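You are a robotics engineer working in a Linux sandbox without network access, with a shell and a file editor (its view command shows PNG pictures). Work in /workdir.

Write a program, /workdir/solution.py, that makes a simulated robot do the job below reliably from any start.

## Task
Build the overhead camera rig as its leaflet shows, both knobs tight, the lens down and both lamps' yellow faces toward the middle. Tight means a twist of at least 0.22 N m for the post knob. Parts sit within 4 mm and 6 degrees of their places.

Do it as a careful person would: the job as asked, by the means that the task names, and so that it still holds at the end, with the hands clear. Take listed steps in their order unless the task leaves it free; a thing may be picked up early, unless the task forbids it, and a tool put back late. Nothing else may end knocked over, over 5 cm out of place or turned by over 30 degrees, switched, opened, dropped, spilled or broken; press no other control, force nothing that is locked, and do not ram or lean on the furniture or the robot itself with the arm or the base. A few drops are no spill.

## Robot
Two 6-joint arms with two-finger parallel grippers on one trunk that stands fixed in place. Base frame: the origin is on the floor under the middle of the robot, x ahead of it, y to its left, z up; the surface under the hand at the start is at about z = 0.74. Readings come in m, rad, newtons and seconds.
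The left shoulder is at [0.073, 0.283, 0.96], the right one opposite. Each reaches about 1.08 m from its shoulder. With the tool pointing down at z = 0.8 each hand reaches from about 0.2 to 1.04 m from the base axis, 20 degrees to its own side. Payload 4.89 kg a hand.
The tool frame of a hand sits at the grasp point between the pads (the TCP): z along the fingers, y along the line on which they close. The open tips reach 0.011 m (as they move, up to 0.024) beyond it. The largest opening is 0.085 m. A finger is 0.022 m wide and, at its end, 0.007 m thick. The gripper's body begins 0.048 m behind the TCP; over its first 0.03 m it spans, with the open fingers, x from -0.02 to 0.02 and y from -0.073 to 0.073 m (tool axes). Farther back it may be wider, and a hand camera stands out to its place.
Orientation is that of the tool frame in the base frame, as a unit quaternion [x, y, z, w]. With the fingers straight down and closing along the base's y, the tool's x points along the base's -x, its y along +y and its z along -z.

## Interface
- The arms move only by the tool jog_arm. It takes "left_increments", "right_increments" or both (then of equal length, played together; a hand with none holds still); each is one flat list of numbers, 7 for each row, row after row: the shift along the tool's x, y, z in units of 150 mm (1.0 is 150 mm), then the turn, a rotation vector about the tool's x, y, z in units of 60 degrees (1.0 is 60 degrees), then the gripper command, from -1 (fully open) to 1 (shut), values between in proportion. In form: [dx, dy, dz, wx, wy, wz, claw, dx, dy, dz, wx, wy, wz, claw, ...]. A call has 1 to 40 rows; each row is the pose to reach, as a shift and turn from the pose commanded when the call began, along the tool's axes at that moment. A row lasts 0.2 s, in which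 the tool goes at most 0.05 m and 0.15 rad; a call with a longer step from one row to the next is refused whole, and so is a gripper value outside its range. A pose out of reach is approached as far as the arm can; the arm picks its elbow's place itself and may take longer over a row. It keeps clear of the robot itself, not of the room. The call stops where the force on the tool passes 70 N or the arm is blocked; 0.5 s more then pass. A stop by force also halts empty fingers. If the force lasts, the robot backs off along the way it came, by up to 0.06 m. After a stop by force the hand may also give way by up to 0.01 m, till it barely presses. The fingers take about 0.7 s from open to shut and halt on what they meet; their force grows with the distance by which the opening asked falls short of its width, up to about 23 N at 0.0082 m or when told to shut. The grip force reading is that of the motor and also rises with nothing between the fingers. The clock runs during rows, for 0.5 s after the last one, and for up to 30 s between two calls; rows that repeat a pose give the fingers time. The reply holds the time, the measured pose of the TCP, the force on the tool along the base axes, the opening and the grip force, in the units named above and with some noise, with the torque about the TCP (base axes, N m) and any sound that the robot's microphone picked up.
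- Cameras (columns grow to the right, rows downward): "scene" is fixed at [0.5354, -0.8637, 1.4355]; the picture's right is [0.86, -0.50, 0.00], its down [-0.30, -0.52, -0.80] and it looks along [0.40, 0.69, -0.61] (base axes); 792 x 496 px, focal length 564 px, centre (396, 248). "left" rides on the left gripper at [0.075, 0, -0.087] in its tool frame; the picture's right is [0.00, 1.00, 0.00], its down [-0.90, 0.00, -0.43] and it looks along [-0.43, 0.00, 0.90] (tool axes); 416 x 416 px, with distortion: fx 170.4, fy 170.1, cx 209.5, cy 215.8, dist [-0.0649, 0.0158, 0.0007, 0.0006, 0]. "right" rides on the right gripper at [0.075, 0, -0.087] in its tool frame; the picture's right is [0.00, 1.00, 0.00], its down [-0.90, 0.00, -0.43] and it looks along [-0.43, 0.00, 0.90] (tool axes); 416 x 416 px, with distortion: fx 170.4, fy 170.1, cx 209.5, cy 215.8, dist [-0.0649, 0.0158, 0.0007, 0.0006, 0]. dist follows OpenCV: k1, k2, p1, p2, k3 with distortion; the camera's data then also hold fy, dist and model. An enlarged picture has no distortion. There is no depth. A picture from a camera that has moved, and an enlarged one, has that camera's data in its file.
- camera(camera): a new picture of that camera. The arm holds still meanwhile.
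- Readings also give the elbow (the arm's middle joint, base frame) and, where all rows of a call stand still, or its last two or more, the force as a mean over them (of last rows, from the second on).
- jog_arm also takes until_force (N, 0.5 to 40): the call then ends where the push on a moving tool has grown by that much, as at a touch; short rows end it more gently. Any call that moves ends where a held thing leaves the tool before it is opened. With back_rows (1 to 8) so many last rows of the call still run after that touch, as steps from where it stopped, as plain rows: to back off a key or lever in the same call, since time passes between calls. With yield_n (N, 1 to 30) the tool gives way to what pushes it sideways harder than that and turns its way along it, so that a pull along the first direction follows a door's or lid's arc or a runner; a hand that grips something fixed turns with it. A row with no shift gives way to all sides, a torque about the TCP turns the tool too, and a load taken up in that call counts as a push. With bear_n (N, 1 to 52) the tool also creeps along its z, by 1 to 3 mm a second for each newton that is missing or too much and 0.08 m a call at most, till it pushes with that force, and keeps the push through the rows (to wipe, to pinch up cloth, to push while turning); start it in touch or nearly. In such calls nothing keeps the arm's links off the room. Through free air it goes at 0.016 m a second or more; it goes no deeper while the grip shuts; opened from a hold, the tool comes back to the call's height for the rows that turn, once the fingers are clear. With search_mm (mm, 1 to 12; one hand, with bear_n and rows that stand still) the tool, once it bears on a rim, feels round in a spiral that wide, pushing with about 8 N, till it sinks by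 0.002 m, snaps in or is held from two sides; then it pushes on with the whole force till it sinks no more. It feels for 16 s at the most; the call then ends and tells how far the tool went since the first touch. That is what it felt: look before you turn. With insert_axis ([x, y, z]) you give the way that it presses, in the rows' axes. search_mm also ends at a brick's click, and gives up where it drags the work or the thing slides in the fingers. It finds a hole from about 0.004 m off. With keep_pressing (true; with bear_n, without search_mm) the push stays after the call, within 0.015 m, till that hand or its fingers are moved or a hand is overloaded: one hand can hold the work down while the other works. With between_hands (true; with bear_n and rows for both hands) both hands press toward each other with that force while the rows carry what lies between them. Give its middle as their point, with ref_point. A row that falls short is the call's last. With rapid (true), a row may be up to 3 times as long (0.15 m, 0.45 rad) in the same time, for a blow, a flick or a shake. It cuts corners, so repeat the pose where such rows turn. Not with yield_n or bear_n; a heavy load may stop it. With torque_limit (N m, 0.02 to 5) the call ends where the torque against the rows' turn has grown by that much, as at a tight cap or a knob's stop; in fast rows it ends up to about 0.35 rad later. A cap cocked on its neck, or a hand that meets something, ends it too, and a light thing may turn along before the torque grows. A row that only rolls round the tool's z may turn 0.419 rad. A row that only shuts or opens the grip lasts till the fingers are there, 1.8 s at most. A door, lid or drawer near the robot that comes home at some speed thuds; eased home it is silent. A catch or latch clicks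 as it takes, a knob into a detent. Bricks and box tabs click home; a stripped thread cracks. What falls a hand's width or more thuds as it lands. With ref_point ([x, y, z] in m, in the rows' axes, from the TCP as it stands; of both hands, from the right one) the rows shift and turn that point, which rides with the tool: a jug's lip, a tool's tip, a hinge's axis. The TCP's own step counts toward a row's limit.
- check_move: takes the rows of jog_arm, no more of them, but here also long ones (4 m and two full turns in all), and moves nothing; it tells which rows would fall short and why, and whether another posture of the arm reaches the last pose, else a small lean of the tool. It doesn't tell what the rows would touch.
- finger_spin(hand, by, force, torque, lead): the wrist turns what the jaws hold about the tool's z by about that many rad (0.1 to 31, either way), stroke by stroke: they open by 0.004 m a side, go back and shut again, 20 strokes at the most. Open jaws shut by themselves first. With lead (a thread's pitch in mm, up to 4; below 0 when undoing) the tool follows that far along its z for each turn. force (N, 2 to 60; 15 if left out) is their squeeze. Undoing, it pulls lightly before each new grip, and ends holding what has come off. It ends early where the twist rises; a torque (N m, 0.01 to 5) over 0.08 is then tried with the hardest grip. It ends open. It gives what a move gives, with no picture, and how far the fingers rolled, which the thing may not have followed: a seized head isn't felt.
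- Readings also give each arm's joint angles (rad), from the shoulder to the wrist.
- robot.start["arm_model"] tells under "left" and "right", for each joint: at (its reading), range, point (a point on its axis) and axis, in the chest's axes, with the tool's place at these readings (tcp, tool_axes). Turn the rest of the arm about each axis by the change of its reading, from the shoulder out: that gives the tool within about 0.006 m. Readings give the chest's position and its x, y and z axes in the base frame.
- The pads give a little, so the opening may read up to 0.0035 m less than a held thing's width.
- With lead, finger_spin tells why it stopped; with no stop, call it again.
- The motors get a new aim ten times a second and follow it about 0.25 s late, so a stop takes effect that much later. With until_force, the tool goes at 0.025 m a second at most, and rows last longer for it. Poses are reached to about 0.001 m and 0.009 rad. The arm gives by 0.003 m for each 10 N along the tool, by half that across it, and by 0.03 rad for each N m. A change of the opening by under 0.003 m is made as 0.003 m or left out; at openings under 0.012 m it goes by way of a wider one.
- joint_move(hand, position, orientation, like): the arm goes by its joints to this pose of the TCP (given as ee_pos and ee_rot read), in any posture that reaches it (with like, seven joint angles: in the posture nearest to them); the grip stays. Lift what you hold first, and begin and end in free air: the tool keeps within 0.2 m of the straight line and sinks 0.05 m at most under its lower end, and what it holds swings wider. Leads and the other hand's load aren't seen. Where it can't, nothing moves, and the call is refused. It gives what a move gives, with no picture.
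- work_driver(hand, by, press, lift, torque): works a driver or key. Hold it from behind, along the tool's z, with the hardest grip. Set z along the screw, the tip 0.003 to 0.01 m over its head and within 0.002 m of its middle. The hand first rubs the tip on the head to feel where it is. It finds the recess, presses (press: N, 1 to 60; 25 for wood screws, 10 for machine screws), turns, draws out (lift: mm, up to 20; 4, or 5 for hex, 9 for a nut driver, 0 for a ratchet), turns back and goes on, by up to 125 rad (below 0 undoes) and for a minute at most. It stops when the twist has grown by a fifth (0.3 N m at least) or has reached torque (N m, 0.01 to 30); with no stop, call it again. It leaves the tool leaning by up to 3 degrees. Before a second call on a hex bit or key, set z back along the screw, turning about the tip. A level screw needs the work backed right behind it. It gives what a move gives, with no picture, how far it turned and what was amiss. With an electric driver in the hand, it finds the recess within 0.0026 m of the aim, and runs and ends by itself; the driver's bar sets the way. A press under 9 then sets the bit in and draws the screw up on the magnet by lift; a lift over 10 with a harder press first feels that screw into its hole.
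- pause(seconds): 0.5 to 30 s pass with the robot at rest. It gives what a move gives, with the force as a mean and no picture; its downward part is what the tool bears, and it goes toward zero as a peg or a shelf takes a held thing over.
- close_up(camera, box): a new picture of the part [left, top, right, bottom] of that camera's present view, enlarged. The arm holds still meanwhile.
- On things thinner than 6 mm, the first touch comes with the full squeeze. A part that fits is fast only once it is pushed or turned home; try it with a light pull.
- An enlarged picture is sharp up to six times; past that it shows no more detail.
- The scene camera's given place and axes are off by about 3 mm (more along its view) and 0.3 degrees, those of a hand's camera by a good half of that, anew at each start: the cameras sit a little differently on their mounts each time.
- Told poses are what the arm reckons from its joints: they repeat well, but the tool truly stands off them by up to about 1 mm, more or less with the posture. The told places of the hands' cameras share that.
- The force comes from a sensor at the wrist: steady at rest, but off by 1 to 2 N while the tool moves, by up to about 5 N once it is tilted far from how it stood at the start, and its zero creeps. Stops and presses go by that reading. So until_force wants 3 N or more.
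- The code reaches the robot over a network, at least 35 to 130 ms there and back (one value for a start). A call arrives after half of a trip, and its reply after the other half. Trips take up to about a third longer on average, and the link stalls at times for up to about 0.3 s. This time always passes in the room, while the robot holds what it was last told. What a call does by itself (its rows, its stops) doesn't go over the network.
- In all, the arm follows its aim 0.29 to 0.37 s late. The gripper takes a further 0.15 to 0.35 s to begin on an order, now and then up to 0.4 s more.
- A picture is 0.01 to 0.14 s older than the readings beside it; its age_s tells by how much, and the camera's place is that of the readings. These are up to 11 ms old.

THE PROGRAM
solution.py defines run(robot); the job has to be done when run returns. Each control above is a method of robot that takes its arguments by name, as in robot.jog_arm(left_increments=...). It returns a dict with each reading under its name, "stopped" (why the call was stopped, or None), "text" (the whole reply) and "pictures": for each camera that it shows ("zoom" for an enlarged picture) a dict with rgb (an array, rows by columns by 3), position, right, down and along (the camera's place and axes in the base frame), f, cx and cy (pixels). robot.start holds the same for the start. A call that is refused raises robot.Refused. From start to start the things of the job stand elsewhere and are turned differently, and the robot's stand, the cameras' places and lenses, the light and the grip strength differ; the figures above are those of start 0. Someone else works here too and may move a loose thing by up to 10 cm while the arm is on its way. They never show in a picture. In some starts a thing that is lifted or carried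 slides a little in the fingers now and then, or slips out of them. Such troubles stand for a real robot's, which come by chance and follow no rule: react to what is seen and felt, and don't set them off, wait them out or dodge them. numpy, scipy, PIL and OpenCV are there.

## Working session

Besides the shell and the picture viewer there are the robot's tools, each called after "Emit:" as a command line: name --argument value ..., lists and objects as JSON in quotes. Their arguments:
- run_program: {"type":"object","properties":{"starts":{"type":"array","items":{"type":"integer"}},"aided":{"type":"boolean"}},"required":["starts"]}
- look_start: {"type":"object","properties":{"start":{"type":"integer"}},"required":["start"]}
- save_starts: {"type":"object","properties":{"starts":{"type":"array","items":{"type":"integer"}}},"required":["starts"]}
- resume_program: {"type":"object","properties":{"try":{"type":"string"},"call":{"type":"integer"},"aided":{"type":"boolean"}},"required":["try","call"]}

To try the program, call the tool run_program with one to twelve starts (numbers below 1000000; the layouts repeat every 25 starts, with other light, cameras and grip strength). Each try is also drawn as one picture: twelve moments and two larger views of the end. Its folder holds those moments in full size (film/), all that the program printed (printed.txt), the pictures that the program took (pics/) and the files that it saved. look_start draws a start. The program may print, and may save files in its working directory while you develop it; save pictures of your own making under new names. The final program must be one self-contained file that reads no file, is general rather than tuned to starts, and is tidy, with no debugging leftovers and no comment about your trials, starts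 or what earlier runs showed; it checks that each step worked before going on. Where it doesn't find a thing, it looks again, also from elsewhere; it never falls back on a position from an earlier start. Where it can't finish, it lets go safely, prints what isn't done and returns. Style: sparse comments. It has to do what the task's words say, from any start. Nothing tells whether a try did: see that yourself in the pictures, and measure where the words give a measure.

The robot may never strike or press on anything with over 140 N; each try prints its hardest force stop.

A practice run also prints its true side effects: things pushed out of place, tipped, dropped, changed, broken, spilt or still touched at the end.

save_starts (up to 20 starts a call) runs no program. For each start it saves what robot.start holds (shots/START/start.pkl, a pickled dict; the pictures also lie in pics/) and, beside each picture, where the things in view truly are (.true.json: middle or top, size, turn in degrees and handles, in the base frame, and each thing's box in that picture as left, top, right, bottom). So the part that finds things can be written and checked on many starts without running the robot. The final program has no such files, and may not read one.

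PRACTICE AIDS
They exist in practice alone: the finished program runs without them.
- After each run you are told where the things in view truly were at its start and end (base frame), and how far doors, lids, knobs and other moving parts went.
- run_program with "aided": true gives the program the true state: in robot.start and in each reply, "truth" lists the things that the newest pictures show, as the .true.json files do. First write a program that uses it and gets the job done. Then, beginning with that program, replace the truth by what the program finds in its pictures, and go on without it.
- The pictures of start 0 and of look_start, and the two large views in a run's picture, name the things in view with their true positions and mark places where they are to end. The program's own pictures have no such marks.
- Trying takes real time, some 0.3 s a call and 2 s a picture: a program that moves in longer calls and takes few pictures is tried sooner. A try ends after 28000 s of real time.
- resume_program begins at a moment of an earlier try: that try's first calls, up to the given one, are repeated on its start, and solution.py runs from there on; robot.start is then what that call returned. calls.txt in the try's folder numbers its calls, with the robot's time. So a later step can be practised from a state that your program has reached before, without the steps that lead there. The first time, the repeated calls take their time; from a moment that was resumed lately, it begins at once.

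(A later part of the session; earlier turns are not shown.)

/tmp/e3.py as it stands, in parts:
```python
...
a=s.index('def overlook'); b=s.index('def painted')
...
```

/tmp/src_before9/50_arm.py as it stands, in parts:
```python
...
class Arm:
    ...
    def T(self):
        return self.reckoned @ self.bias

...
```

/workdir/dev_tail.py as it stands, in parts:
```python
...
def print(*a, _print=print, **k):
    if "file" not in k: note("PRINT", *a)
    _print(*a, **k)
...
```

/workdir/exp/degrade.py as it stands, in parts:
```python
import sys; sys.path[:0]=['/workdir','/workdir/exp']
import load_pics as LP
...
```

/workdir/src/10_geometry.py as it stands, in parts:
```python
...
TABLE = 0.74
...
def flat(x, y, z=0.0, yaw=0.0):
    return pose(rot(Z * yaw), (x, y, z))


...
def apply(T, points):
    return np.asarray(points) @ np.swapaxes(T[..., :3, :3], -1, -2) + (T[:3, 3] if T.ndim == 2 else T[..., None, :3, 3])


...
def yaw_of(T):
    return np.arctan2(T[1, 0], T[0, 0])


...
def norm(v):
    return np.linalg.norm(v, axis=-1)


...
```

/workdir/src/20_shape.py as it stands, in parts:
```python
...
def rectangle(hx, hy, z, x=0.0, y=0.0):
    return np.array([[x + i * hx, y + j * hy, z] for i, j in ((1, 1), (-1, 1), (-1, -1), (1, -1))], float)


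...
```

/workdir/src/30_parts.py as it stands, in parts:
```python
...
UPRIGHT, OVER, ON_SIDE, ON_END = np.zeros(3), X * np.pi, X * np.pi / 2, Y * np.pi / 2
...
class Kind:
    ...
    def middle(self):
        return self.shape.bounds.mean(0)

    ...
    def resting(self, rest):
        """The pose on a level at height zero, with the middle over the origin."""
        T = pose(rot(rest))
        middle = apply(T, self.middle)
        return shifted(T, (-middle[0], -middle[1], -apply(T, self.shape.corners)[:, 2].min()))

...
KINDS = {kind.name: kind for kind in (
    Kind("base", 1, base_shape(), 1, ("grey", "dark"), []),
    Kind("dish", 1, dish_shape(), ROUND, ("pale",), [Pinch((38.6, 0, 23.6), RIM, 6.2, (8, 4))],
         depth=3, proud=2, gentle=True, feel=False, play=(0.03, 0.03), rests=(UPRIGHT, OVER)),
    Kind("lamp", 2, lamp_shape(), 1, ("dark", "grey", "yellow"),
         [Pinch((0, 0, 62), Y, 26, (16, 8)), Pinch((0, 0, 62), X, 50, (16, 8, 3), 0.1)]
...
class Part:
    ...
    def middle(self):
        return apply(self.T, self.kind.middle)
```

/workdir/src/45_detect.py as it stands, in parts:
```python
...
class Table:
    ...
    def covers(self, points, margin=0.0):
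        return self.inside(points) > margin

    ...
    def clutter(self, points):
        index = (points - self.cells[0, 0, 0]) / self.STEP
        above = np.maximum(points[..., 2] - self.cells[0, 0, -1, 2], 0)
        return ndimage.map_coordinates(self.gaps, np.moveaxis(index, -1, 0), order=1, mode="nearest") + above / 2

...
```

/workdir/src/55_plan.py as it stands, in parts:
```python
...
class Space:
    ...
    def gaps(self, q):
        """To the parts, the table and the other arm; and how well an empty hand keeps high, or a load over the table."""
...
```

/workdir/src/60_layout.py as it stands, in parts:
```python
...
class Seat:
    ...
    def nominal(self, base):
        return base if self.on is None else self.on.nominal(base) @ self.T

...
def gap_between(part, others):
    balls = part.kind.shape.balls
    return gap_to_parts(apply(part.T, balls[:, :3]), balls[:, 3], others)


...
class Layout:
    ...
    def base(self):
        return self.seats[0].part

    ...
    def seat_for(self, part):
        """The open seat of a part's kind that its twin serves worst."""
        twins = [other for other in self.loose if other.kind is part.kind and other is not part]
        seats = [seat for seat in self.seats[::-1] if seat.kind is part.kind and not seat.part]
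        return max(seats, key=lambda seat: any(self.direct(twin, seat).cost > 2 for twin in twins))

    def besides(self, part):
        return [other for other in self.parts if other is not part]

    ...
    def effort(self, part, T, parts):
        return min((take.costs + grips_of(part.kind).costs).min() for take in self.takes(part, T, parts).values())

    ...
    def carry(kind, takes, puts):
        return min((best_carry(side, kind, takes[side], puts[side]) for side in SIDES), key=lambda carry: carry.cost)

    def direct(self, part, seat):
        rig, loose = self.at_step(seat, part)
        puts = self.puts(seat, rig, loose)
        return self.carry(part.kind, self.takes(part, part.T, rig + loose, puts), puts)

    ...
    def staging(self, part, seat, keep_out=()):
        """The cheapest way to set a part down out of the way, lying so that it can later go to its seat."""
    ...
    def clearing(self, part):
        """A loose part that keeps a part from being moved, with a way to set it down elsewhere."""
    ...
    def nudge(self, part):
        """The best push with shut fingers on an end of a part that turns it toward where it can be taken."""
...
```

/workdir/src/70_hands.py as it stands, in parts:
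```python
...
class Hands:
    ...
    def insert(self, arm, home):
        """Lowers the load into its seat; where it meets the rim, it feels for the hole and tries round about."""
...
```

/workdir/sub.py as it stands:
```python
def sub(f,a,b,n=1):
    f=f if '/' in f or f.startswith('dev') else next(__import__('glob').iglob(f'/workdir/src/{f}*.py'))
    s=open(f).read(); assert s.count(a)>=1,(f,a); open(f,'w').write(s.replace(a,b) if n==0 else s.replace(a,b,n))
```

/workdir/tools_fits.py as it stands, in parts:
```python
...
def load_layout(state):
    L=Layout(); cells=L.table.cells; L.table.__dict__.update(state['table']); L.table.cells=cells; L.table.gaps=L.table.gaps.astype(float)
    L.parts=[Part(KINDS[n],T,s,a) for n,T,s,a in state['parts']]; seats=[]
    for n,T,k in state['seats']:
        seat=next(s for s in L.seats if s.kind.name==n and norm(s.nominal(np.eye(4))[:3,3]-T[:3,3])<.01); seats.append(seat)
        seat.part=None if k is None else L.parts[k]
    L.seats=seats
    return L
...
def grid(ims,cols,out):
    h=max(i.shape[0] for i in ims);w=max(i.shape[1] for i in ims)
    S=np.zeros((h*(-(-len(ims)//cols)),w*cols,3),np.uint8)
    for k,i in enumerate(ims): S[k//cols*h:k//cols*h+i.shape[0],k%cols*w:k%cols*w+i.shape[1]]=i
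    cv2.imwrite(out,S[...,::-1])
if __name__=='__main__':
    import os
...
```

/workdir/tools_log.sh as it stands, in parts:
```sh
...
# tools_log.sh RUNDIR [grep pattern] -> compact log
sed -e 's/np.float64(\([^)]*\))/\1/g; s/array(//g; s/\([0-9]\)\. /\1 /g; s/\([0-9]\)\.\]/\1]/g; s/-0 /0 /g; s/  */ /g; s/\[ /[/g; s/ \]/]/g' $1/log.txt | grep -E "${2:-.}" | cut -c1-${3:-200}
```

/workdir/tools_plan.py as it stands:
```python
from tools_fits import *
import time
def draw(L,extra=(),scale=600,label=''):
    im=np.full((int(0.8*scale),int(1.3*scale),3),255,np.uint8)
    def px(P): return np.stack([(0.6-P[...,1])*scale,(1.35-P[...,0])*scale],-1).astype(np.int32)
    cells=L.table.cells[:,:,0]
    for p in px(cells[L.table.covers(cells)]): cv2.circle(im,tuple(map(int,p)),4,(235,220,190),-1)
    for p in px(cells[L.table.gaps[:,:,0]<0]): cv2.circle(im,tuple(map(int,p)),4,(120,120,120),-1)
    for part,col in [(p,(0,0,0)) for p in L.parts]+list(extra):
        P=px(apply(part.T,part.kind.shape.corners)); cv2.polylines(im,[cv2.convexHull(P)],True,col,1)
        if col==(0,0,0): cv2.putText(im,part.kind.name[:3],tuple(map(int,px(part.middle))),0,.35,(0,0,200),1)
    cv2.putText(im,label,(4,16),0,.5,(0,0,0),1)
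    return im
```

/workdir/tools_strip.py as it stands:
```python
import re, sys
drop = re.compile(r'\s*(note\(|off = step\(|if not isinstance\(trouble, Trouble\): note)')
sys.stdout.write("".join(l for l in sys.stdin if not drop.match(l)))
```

View /tmp/a.png

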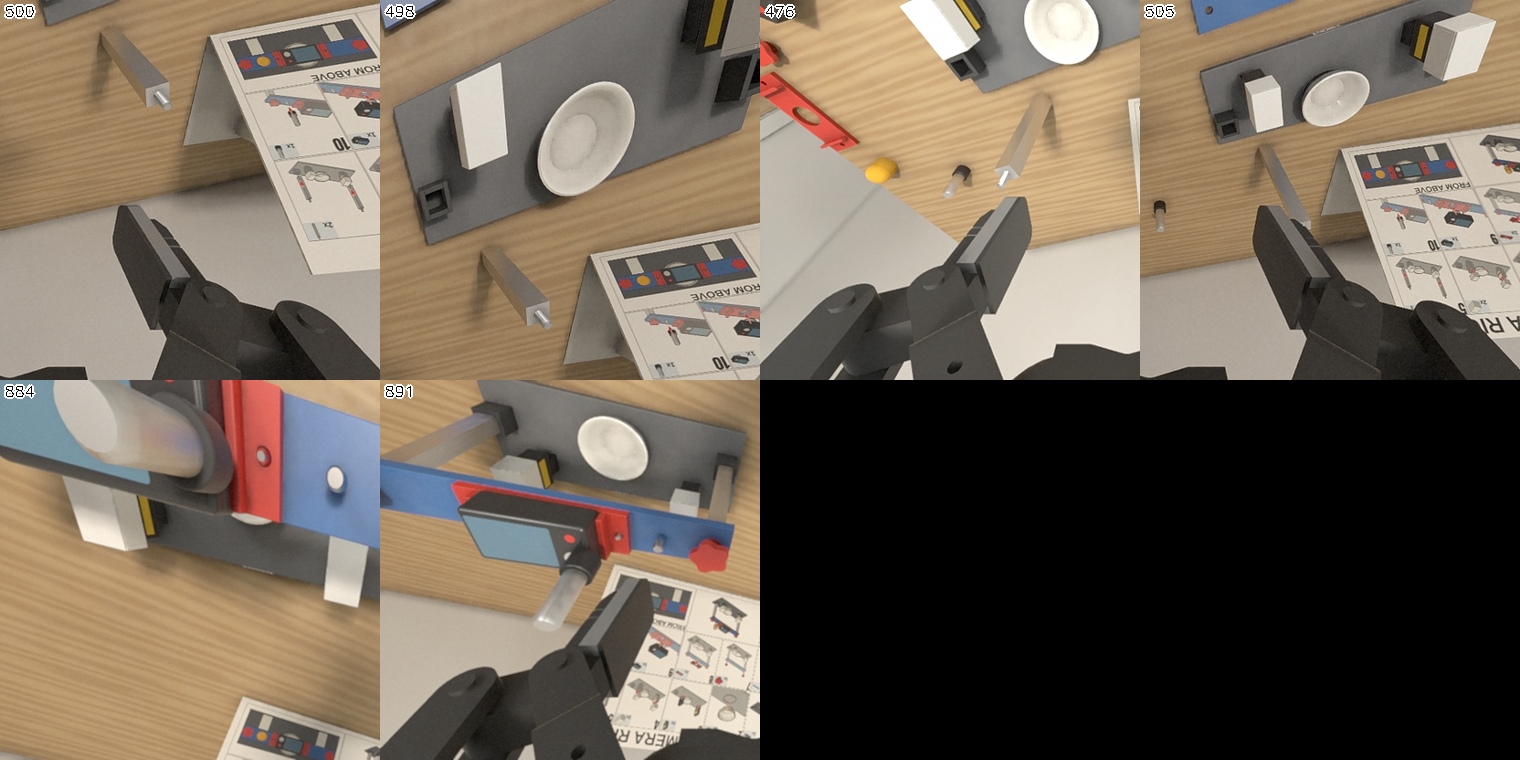

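```bash
cd /workdir && sed -n 78,142p src/30_parts.py; cat exp/rests.py | head -40; grep -n "Trouble: the hood is not where" -B6 runs/043_start218/log.txt | sed 's/np.float64//g; s/array//g' | cut -c1-170; sed -n 50,80p dev_tail.py
```

```text
    return shape


@dataclass
class Pinch:
    """The pads close along the axis on the point; reaches list how far past it the tips may go, a safe one how far they should."""
    point: tuple
    axis: tuple
    width: float
    reaches: tuple
    cost: float = 0.0
    angles: tuple = tuple(range(0, 360, 10))
    safe: float = -np.inf


def spare_pinch(point, axis, width, reaches=(7, 2)):
    """A pinch for when a part lies so that the better ones are barred."""
    return Pinch(point, axis, width, reaches, 1.5, tuple(range(0, 360, 15)))


ROUND = 24
UPRIGHT, OVER, ON_SIDE, ON_END = np.zeros(3), X * np.pi, X * np.pi / 2, Y * np.pi / 2
RIM = (np.cos(16.2 * DEG), 0, -np.sin(16.2 * DEG))


@dataclass(eq=False)
class Kind:
    name: str
    count: int
    shape: Shape
    turns: int
    paint: tuple
    pinches: list
    depth: float = 0.0
    proud: float = 0.0
    gentle: bool = False
    feel: bool = True
    squash: float = np.inf
    play: tuple = (0.008, 0.008)
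    rests: tuple = (UPRIGHT,)
    marks: tuple = ()
    zones: tuple = ()

    @cached_property
    def middle(self):
        return self.shape.bounds.mean(0)

    @cached_property
    def symmetries(self):
        return twist(np.outer(np.arange(self.turns) * 2 * np.pi / self.turns, [0, 0, 0, 0, 0, 1]))

    def resting(self, rest):
        """The pose on a level at height zero, with the middle over the origin."""
        T = pose(rot(rest))
        middle = apply(T, self.middle)
        return shifted(T, (-middle[0], -middle[1], -apply(T, self.shape.corners)[:, 2].min()))

    def rest_of(self, T):
        """The number of the rest that a pose is most like."""
        return np.argmax([((T @ self.symmetries)[:, 2, :3] @ rot(rest)[2]).max() for rest in self.rests])


def patch(xs, ys, zs):
    return np.array(list(itertools.product(xs, ys, zs))) * MM

"""for each kind and rest: can it be brought to its seat, at random places of a real mid-job state"""
import sys; sys.path.insert(0,'/workdir')
from tools_plan import *
import dev_common as C, time
from tools_fits import load_run
rng=np.random.default_rng(int(sys.argv[1])); N=int(sys.argv[2])
states=[]
for s in (1,2,3,6,7,9,11):
    states+=list(pickle.load(open(f'/workdir/runs/031_start{s}/fits.pkl','rb'))['states'].values())
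def fits(L,part,others,room):
    P=apply(part.T,part.kind.shape.corners)
    return gap_between(part,others)>room and L.table.covers(P,5*MM).all() and L.table.clutter(P).min()>room
for name in sys.argv[3].split(','):
    kind=KINDS[name]; idx=list(KINDS).index(name)
    good=[st for st in states if len(st['parts'])==15 and all((k is not None)==(list(KINDS).index(n)<idx) for n,T,k in st['seats'])]
    for r,rest in enumerate(kind.rests):
        out=''; t=time.time()
        for n in range(N):
            L=load_layout(good[rng.integers(len(good))]); part=next(p for p in L.loose if p.kind is kind); home=part.middle.copy()
            while True:
                part.T=flat(*(home[:2]+rng.normal(0,.05,2)),TABLE,rng.uniform(0,7))@kind.resting(rest)
                if fits(L,part,L.besides(part),0.002): break
            word=''
            for _ in range(4):
                seat=L.seat_for(part); carry=L.direct(part,seat)
                if carry.cost<3: word+='.'; break
                moved,st=part,L.staging(part,seat)
                if not st.carries: moved,st=L.clearing(part)
                if not st.carries: word+='X' if not np.isfinite(carry.cost) else 'm'; break
                word+='c' if moved is not part else 'P' if len(st.carries)==2 else 's'; moved.T=st.place
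            else: word+='X'
            out+=' '+word
        print(name,r,out,f'{time.time()-t:.0f}s',flush=True)
155-[962] rough [('hood', (0.22), ([1002.3, -125.4,  756. ]), ([0., 1., 0.]))]
156-[986] at seat hood 0.38 1501 0.03
157-[986] found [('microphone', (0.43), ([ 685.3, -642. ,  772.5]), ([0., 0., 1.])), ('hood', (0.23), ([1003. , -125.8,  756.4]), ([ 0., -0.,  1.]))]
158-[986] STAGE hood inf
159-[986] NUDGE hood 1.18 -1 [ 982.1 -178.8  776.2] [ 0.3  0.2 -0.9] -22
160-[992]   loose hood [(0.1)] [ -0.4   1.   -1.1   0.   -0.  -19.2]
161:[992] PRINT Trouble: the hood is not where it was
                seats=[(s.kind.name, s.nominal(np.eye(4)), L.parts.index(s.part) if s.part in L.parts else None) for s in L.seats],
                arms={k: (a.mount, a.told_mount, a.wood, a.claw) for k, a in job.arms.items()})
def _checkpoint(name):
    inner = getattr(Job, name)
    def outer(self, *a, **k):
        STATES[CALLS[0]] = _state(self)
        return inner(self, *a, **k)
    setattr(Job, name, outer)
for _n in ("mount", "stage", "survey"): _checkpoint(_n)
_table = Job.pictures_of_table
def _tab(self, *a):
    views = _table(self, *a)
    SURVEYS.append([_pack(v) for v in views])
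    return views
Job.pictures_of_table = _tab
_round = Job.pictures_round
def _rnd(self, *a):
    views = _round(self, *a)
    SURVEYS[-1] += [_pack(v) for v in views]
    return views
Job.pictures_round = _rnd
_run = run
def run(robot):
    try:
        _run(robot)
    except BaseException:
        note(traceback.format_exc()[-900:]); print("CRASH")
    finally:
        pickle.dump(dict(fits=LOG, views=VIEWS, states=STATES, surveys=SURVEYS), open("fits.pkl", "wb"))
        note("cpu", time.process_time(), "rss", resource.getrusage(0).ru_maxrss // 1024)
```

```bash
cd /workdir && cat > /tmp/e.py <<'E'
from sub import sub
sub('30','depth=28, rests=(ON_END,),','depth=28, rests=(ON_END, UPRIGHT),')
sub('45','zip(first, (0.3, 0.18, 0.26))','zip(first, (0.3, 0.18, 0.31))')
sub('70','''        points = points[norm(points - site) < radius]
''','''        points = points[norm(points - site) < radius]
''')
E
PYTHONPATH=. python3 /tmp/e.py; grep -n "np.mean\|\.mean()" src/*.py | cut -c1-170; grep -n "def core" -B2 -A6 src/20_shape.py; grep -n "class Solid" -A22 src/20_shape.py | head -60
cat > exp/landings.py <<'E'
"""random landings along the carry, for each kind and rest: can the part be brought to its seat"""
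import sys; sys.path.insert(0,'/workdir')
from tools_plan import *
import dev_common as C, time
from tools_fits import load_run, load_layout
N=int(sys.argv[1]); states=[]
for s in (1069,1026,1084,1078,1039,1046,110):
    states+=list(pickle.load(open(f'/workdir/runs/042_start{s}/fits.pkl','rb'))['states'].values())
def fits(L,part,others,room):
    P=apply(part.T,part.kind.shape.corners)
    return gap_between(part,others)>room and L.table.covers(P,0).all() and L.table.clutter(P).min()>room
def landing(name,r,n):
    kind=KINDS[name]; idx=list(KINDS).index(name); rng=np.random.default_rng([idx,r,n])
    good=[st for st in states if len(st['parts'])==15 and all((k is not None)==(list(KINDS).index(m)<idx) for m,T,k in st['seats'] if m!=name) and any(m==name and k is None for m,T,k in st['seats'])]
    L=load_layout(good[rng.integers(len(good))]); part=next(p for p in L.loose if p.kind is kind); home=part.middle.copy()
    goal=L.seat_for(part).nominal(L.base.T)[:3,3]; yaw=yaw_of(part.T) if abs(part.T[2,2])>.9 else rng.uniform(0,7)
    spot=home[:2]+rng.uniform(.1,1)*(goal-home)[:2]+rng.normal(0,.03,2); yaw=rng.uniform(0,7) if name!='bar' else yaw+rng.normal(0,.15)
    for k in range(3000):
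        part.T=flat(*(spot+rng.normal(0,.0001*k,2)),TABLE,yaw+rng.normal(0,.0004*k))@kind.resting(kind.rests[r])
        if fits(L,part,L.besides(part),0.001): return L,part
def solve(L,part):
    word=''
    for _ in range(8):
        seat=L.seat_for(part); carry=L.direct(part,seat)
        if carry.cost<3: return word+'.'
        moved,st=part,L.staging(part,seat)
        if not st.carries and np.isfinite(carry.cost): return word+'m'
        if not st.carries: moved,st=L.clearing(part)
        if not st.carries:
            nd=L.nudge(part)
            if not np.isfinite(nd.cost): return word+'X'
            part.T=nd.swing@part.T; word+='d' if getattr(nd,'press',0) else 'n'; continue
        word+='c' if moved is not part else 'P' if len(st.carries)==2 else 's'; moved.T=st.place
    return word+'X'
if __name__=='__main__':
  for name in sys.argv[2].split(','):
    for r in range(len(KINDS[name].rests)):
        t=time.time(); out=[]
        for n in range(N):
            got=landing(name,r,n); out.append(solve(*got) if got else '?')
        print(name,r,' '.join(out),f'{time.time()-t:.0f}s',flush=True)
E
export OMP_NUM_THREADS=1; (timeout 560 python3 exp/landings.py 12 bar,cradle,post,knob,dish,microphone,windscreen > /tmp/a.txt 2>&1 & timeout 560 python3 exp/landings.py 8 camera,hood,lamp > /tmp/b.txt 2>&1; wait); cat /tmp/a.txt /tmp/b.txt | cut -c1-200
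```

```text
src/45_detect.py:122:    shown = [np.mean(view.inside(view.project(points), 6) & ~view.hidden(points))
src/60_layout.py:182:            return list(KINDS).index(seat.kind.name), -norm(seat.nominal(self.base.T)[:3, 3] - np.mean(places, axis=0))
src/70_hands.py:94:            hidden = 1 - np.mean([arm.sees(T, points, bodies) for T in pairs[k]])
src/80_job.py:230:        return flat(*(np.mean(found, axis=0) - Z * seat.kind.depth * MM), np.arctan2(along[1], along[0]))
136-
137-    @cached_property
138:    def core(self):
139-        return max(self.solids, key=lambda solid: solid.half.prod())
140-
141-    @cached_property
142-    def bounds(self):
143-        return np.array([self.corners.min(0), self.corners.max(0)])
144-
14:class Solid:
15-    def __init__(self, corners, rounded=False, turned=False):
16-        self.corners = np.asarray(corners, float) * MM
17-        self.rounded = rounded
18-        planes = ConvexHull(self.corners).equations
19-        self.planes = planes[np.unique(planes.round(5), axis=0, return_index=True)[1]]
20-        self.middle = (self.corners.min(0) + self.corners.max(0)) / 2
21-        self.half = self.corners.max(0) - self.middle
22-        self.fillet = self.half[0] if turned else 0.0
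23-        self.radius = norm(self.corners - self.middle).max()
24-
25-    def distance(self, points):
26-        """Signed distance to the upright box or cylinder round the solid."""
27-        q = np.abs(points - self.middle) - self.half
28-        x, y, z = q[..., 0] + self.fillet, q[..., 1] + self.fillet, q[..., 2]
29-        side = np.hypot(np.maximum(x, 0), np.maximum(y, 0)) + np.minimum(np.maximum(x, y), 0) - self.fillet
30-        return np.hypot(np.maximum(side, 0), np.maximum(z, 0)) + np.minimum(np.maximum(side, z), 0)
31-
32-    def balls(self):
33-        radius = min(self.half.min(), 8 * MM)
34-        axes = [np.linspace(-h, h, int(np.ceil(2 * h / (15 * MM) - 0.05)) + 1) if h > MM else [0.0]
35-                for h in self.half - radius]
36-        grid = np.array(list(itertools.product(*axes)))
bar 0 n. . . X n. . . X n. . . X 15s
bar 1 P. P. X P. P. P. P. P. P. P. P. P. 35s
cradle 0 s. . . X . . . . . X . . 15s
cradle 1 ssssssssX P. sP. P. sP. ssssssssX P. P. P. P. ssssssssX ssssssssX 295s
post 0 . . . . . nns. . . . . s. . 73s
post 1 . . . . . . . . . . . . 56s
knob 0 . . . s. . . s. . . . . s. 5s
knob 1 s. X . . cs. s. s. s. nX P. . s. 25s
knob 2 P. P. P. P. P. P. P. P. P. P. P. P. 21s
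dish 0 . . . . . . . . . . . . 10s
camera 0 . . . . . . . . 4s
camera 1 X . . . . s. . . 12s
camera 2 . X . . . . . . 11s
camera 3 . . . . P. P. s. . 12s
camera 4 P. . . . . . P. . 10s
camera 5 P. P. X P. P. P. P. P. 34s
camera 6 P. P. P. P. P. X P. P. 38s
camera 7 P. P. P. P. P. P. X P. 29s
hood 0 . . . . . . . . 8s
hood 1 . P. . P. . P. . . 16s
hood 2 s. . . . . . . . 12s
hood 3 P. P. s. P. P. P. P. P. 36s
lamp 0 . . . . . . . . 6s
lamp 1 . . P. . . P. s. . 19s
lamp 2 P. s. . s. P. . s. s. 21s
lamp 3 s. . . s. s. s. . s. 12s
lamp 4 s. P. . s. s. s. s. s. 23s
lamp 5 P. P. P. P. P. P. P. P. 38s
```

```bash
cd /workdir && cat > /tmp/t.py <<'E'
import sys; sys.argv=['x','1']; sys.path[:0]=['/workdir','/workdir/exp']
from landings import *
def top(L,part,label):
    im=np.full((300,380,3),40,np.uint8); c=L.base.middle
    def px(P): return np.round(np.c_[190-(P[:,1]-c[1])*480,150-(P[:,0]-c[0])*480]).astype(np.int32)
    cells=L.table.cells[:,:,0]
    for p in px(cells[L.table.covers(cells)]): cv2.rectangle(im,p-3,p+3,(120,100,60),-1)
    for p in px(cells[L.table.gaps[:,:,0]<0]): cv2.rectangle(im,p-2,p+2,(200,200,200),-1)
    for q in sorted(L.parts,key=lambda q:q.middle[2]):
        for s in q.kind.shape.solids: cv2.polylines(im,[cv2.convexHull(px(apply(q.T,s.corners)))],True,(255,60,60) if q is part else (0,0,0) if q in L.rig else (60,160,255),1)
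    cv2.putText(im,label,(4,14),0,.5,(255,255,255),1); return im
ims=[]
for name,r,ns in (('bar',0,(3,7,11)),('bar',1,(2,)),('cradle',0,(3,9)),('cradle',1,(0,5)),('knob',1,(1,8)),('camera',1,(0,)),('camera',5,(2,))):
    for n in ns:
        L,p=landing(name,r,n); ims.append(top(L,p,f'{name} {r} {n} e{L.effort(p,p.T,L.besides(p)):.1f}'))
from tools_fits import grid
grid(ims,4,'/tmp/a.png')
E
python3 /tmp/t.py 2>&1 | tail -3
```

```text
(no output)
```

View /tmp/a.png

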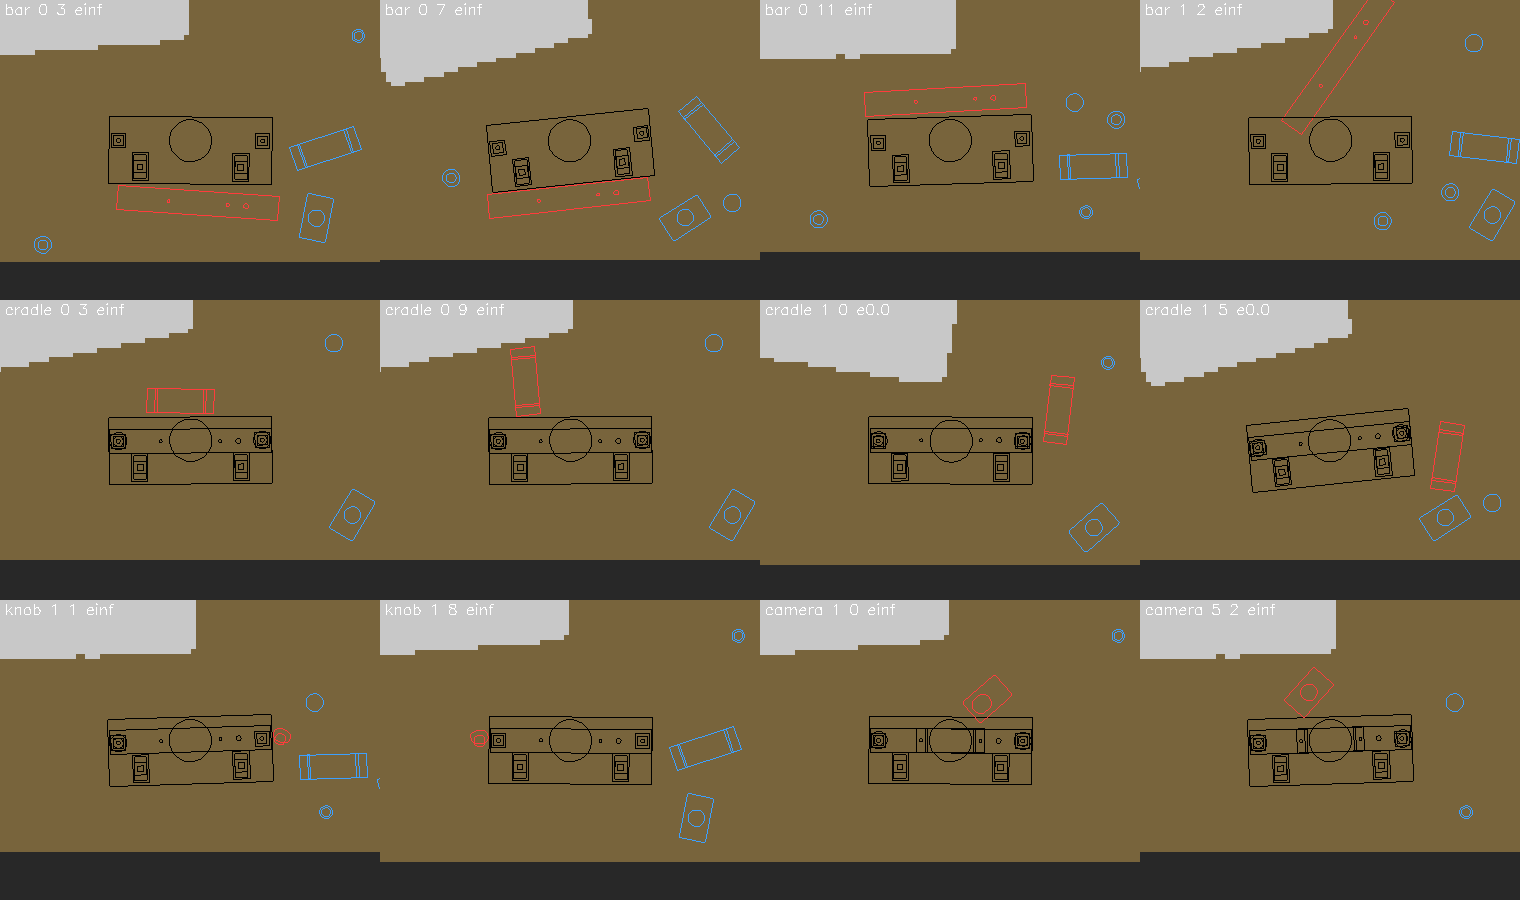

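```bash
cd /workdir && ls && wc -l src/* && diff -rq src versions/src_042; cat build.sh
```

```text
__pycache__
build.sh
colours.pkl
dev_colour.py
dev_colour2.py
dev_common.py
dev_detect.py
dev_dims.py
dev_dims2.py
dev_mosaic.py
dev_pads.py
dev_plan.py
dev_tail.py
dims.pkl
exp
par.sh
pics
runs
scenes
shots
solution.py
src
start0
sub.py
tools_fits.py
tools_log.sh
tools_map.py
tools_plan.py
tools_resume.py
tools_sheet.py
tools_strip.py
tools_truth.py
tools_vis.py
true_poses.pkl
versions
virt.sh
    98 src/10_geometry.py
   147 src/20_shape.py
   204 src/30_parts.py
   100 src/35_kinematics.py
   221 src/40_fit.py
   347 src/45_detect.py
   174 src/50_arm.py
   280 src/55_plan.py
   396 src/60_layout.py
   380 src/70_hands.py
   336 src/80_job.py
  2683 total
Files src/30_parts.py and versions/src_042/30_parts.py differ
Files src/45_detect.py and versions/src_042/45_detect.py differ
Files src/80_job.py and versions/src_042/80_job.py differ
#!/bin/bash
# ./build.sh -> dev build with logging; ./build.sh final -> clean build
cd /workdir
if [ "$1" = final ]; then cat src/*.py | python3 tools_strip.py > solution.py; else cat src/*.py dev_tail.py $1 > solution.py; fi
python3 -m py_compile solution.py && wc -l solution.py
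```

```bash
cd /workdir && diff -r versions/src_042 src | head -80
```

```text
diff -r versions/src_042/30_parts.py src/30_parts.py
161c161
<          depth=28, rests=(ON_END,),
---
>          depth=28, rests=(ON_END, UPRIGHT),
diff -r versions/src_042/45_detect.py src/45_detect.py
232c232
<     cells = np.stack(np.meshgrid(*[np.arange(low, high, pitch) for low, high in zip(first, (0.3, 0.18, 0.26))], indexing="ij"), axis=-1)
---
>     cells = np.stack(np.meshgrid(*[np.arange(low, high, pitch) for low, high in zip(first, (0.3, 0.18, 0.31))], indexing="ij"), axis=-1)
diff -r versions/src_042/80_job.py src/80_job.py
161a162,163
>             if seen.score < 0.22:
>                 raise Lost(layout.base)
```

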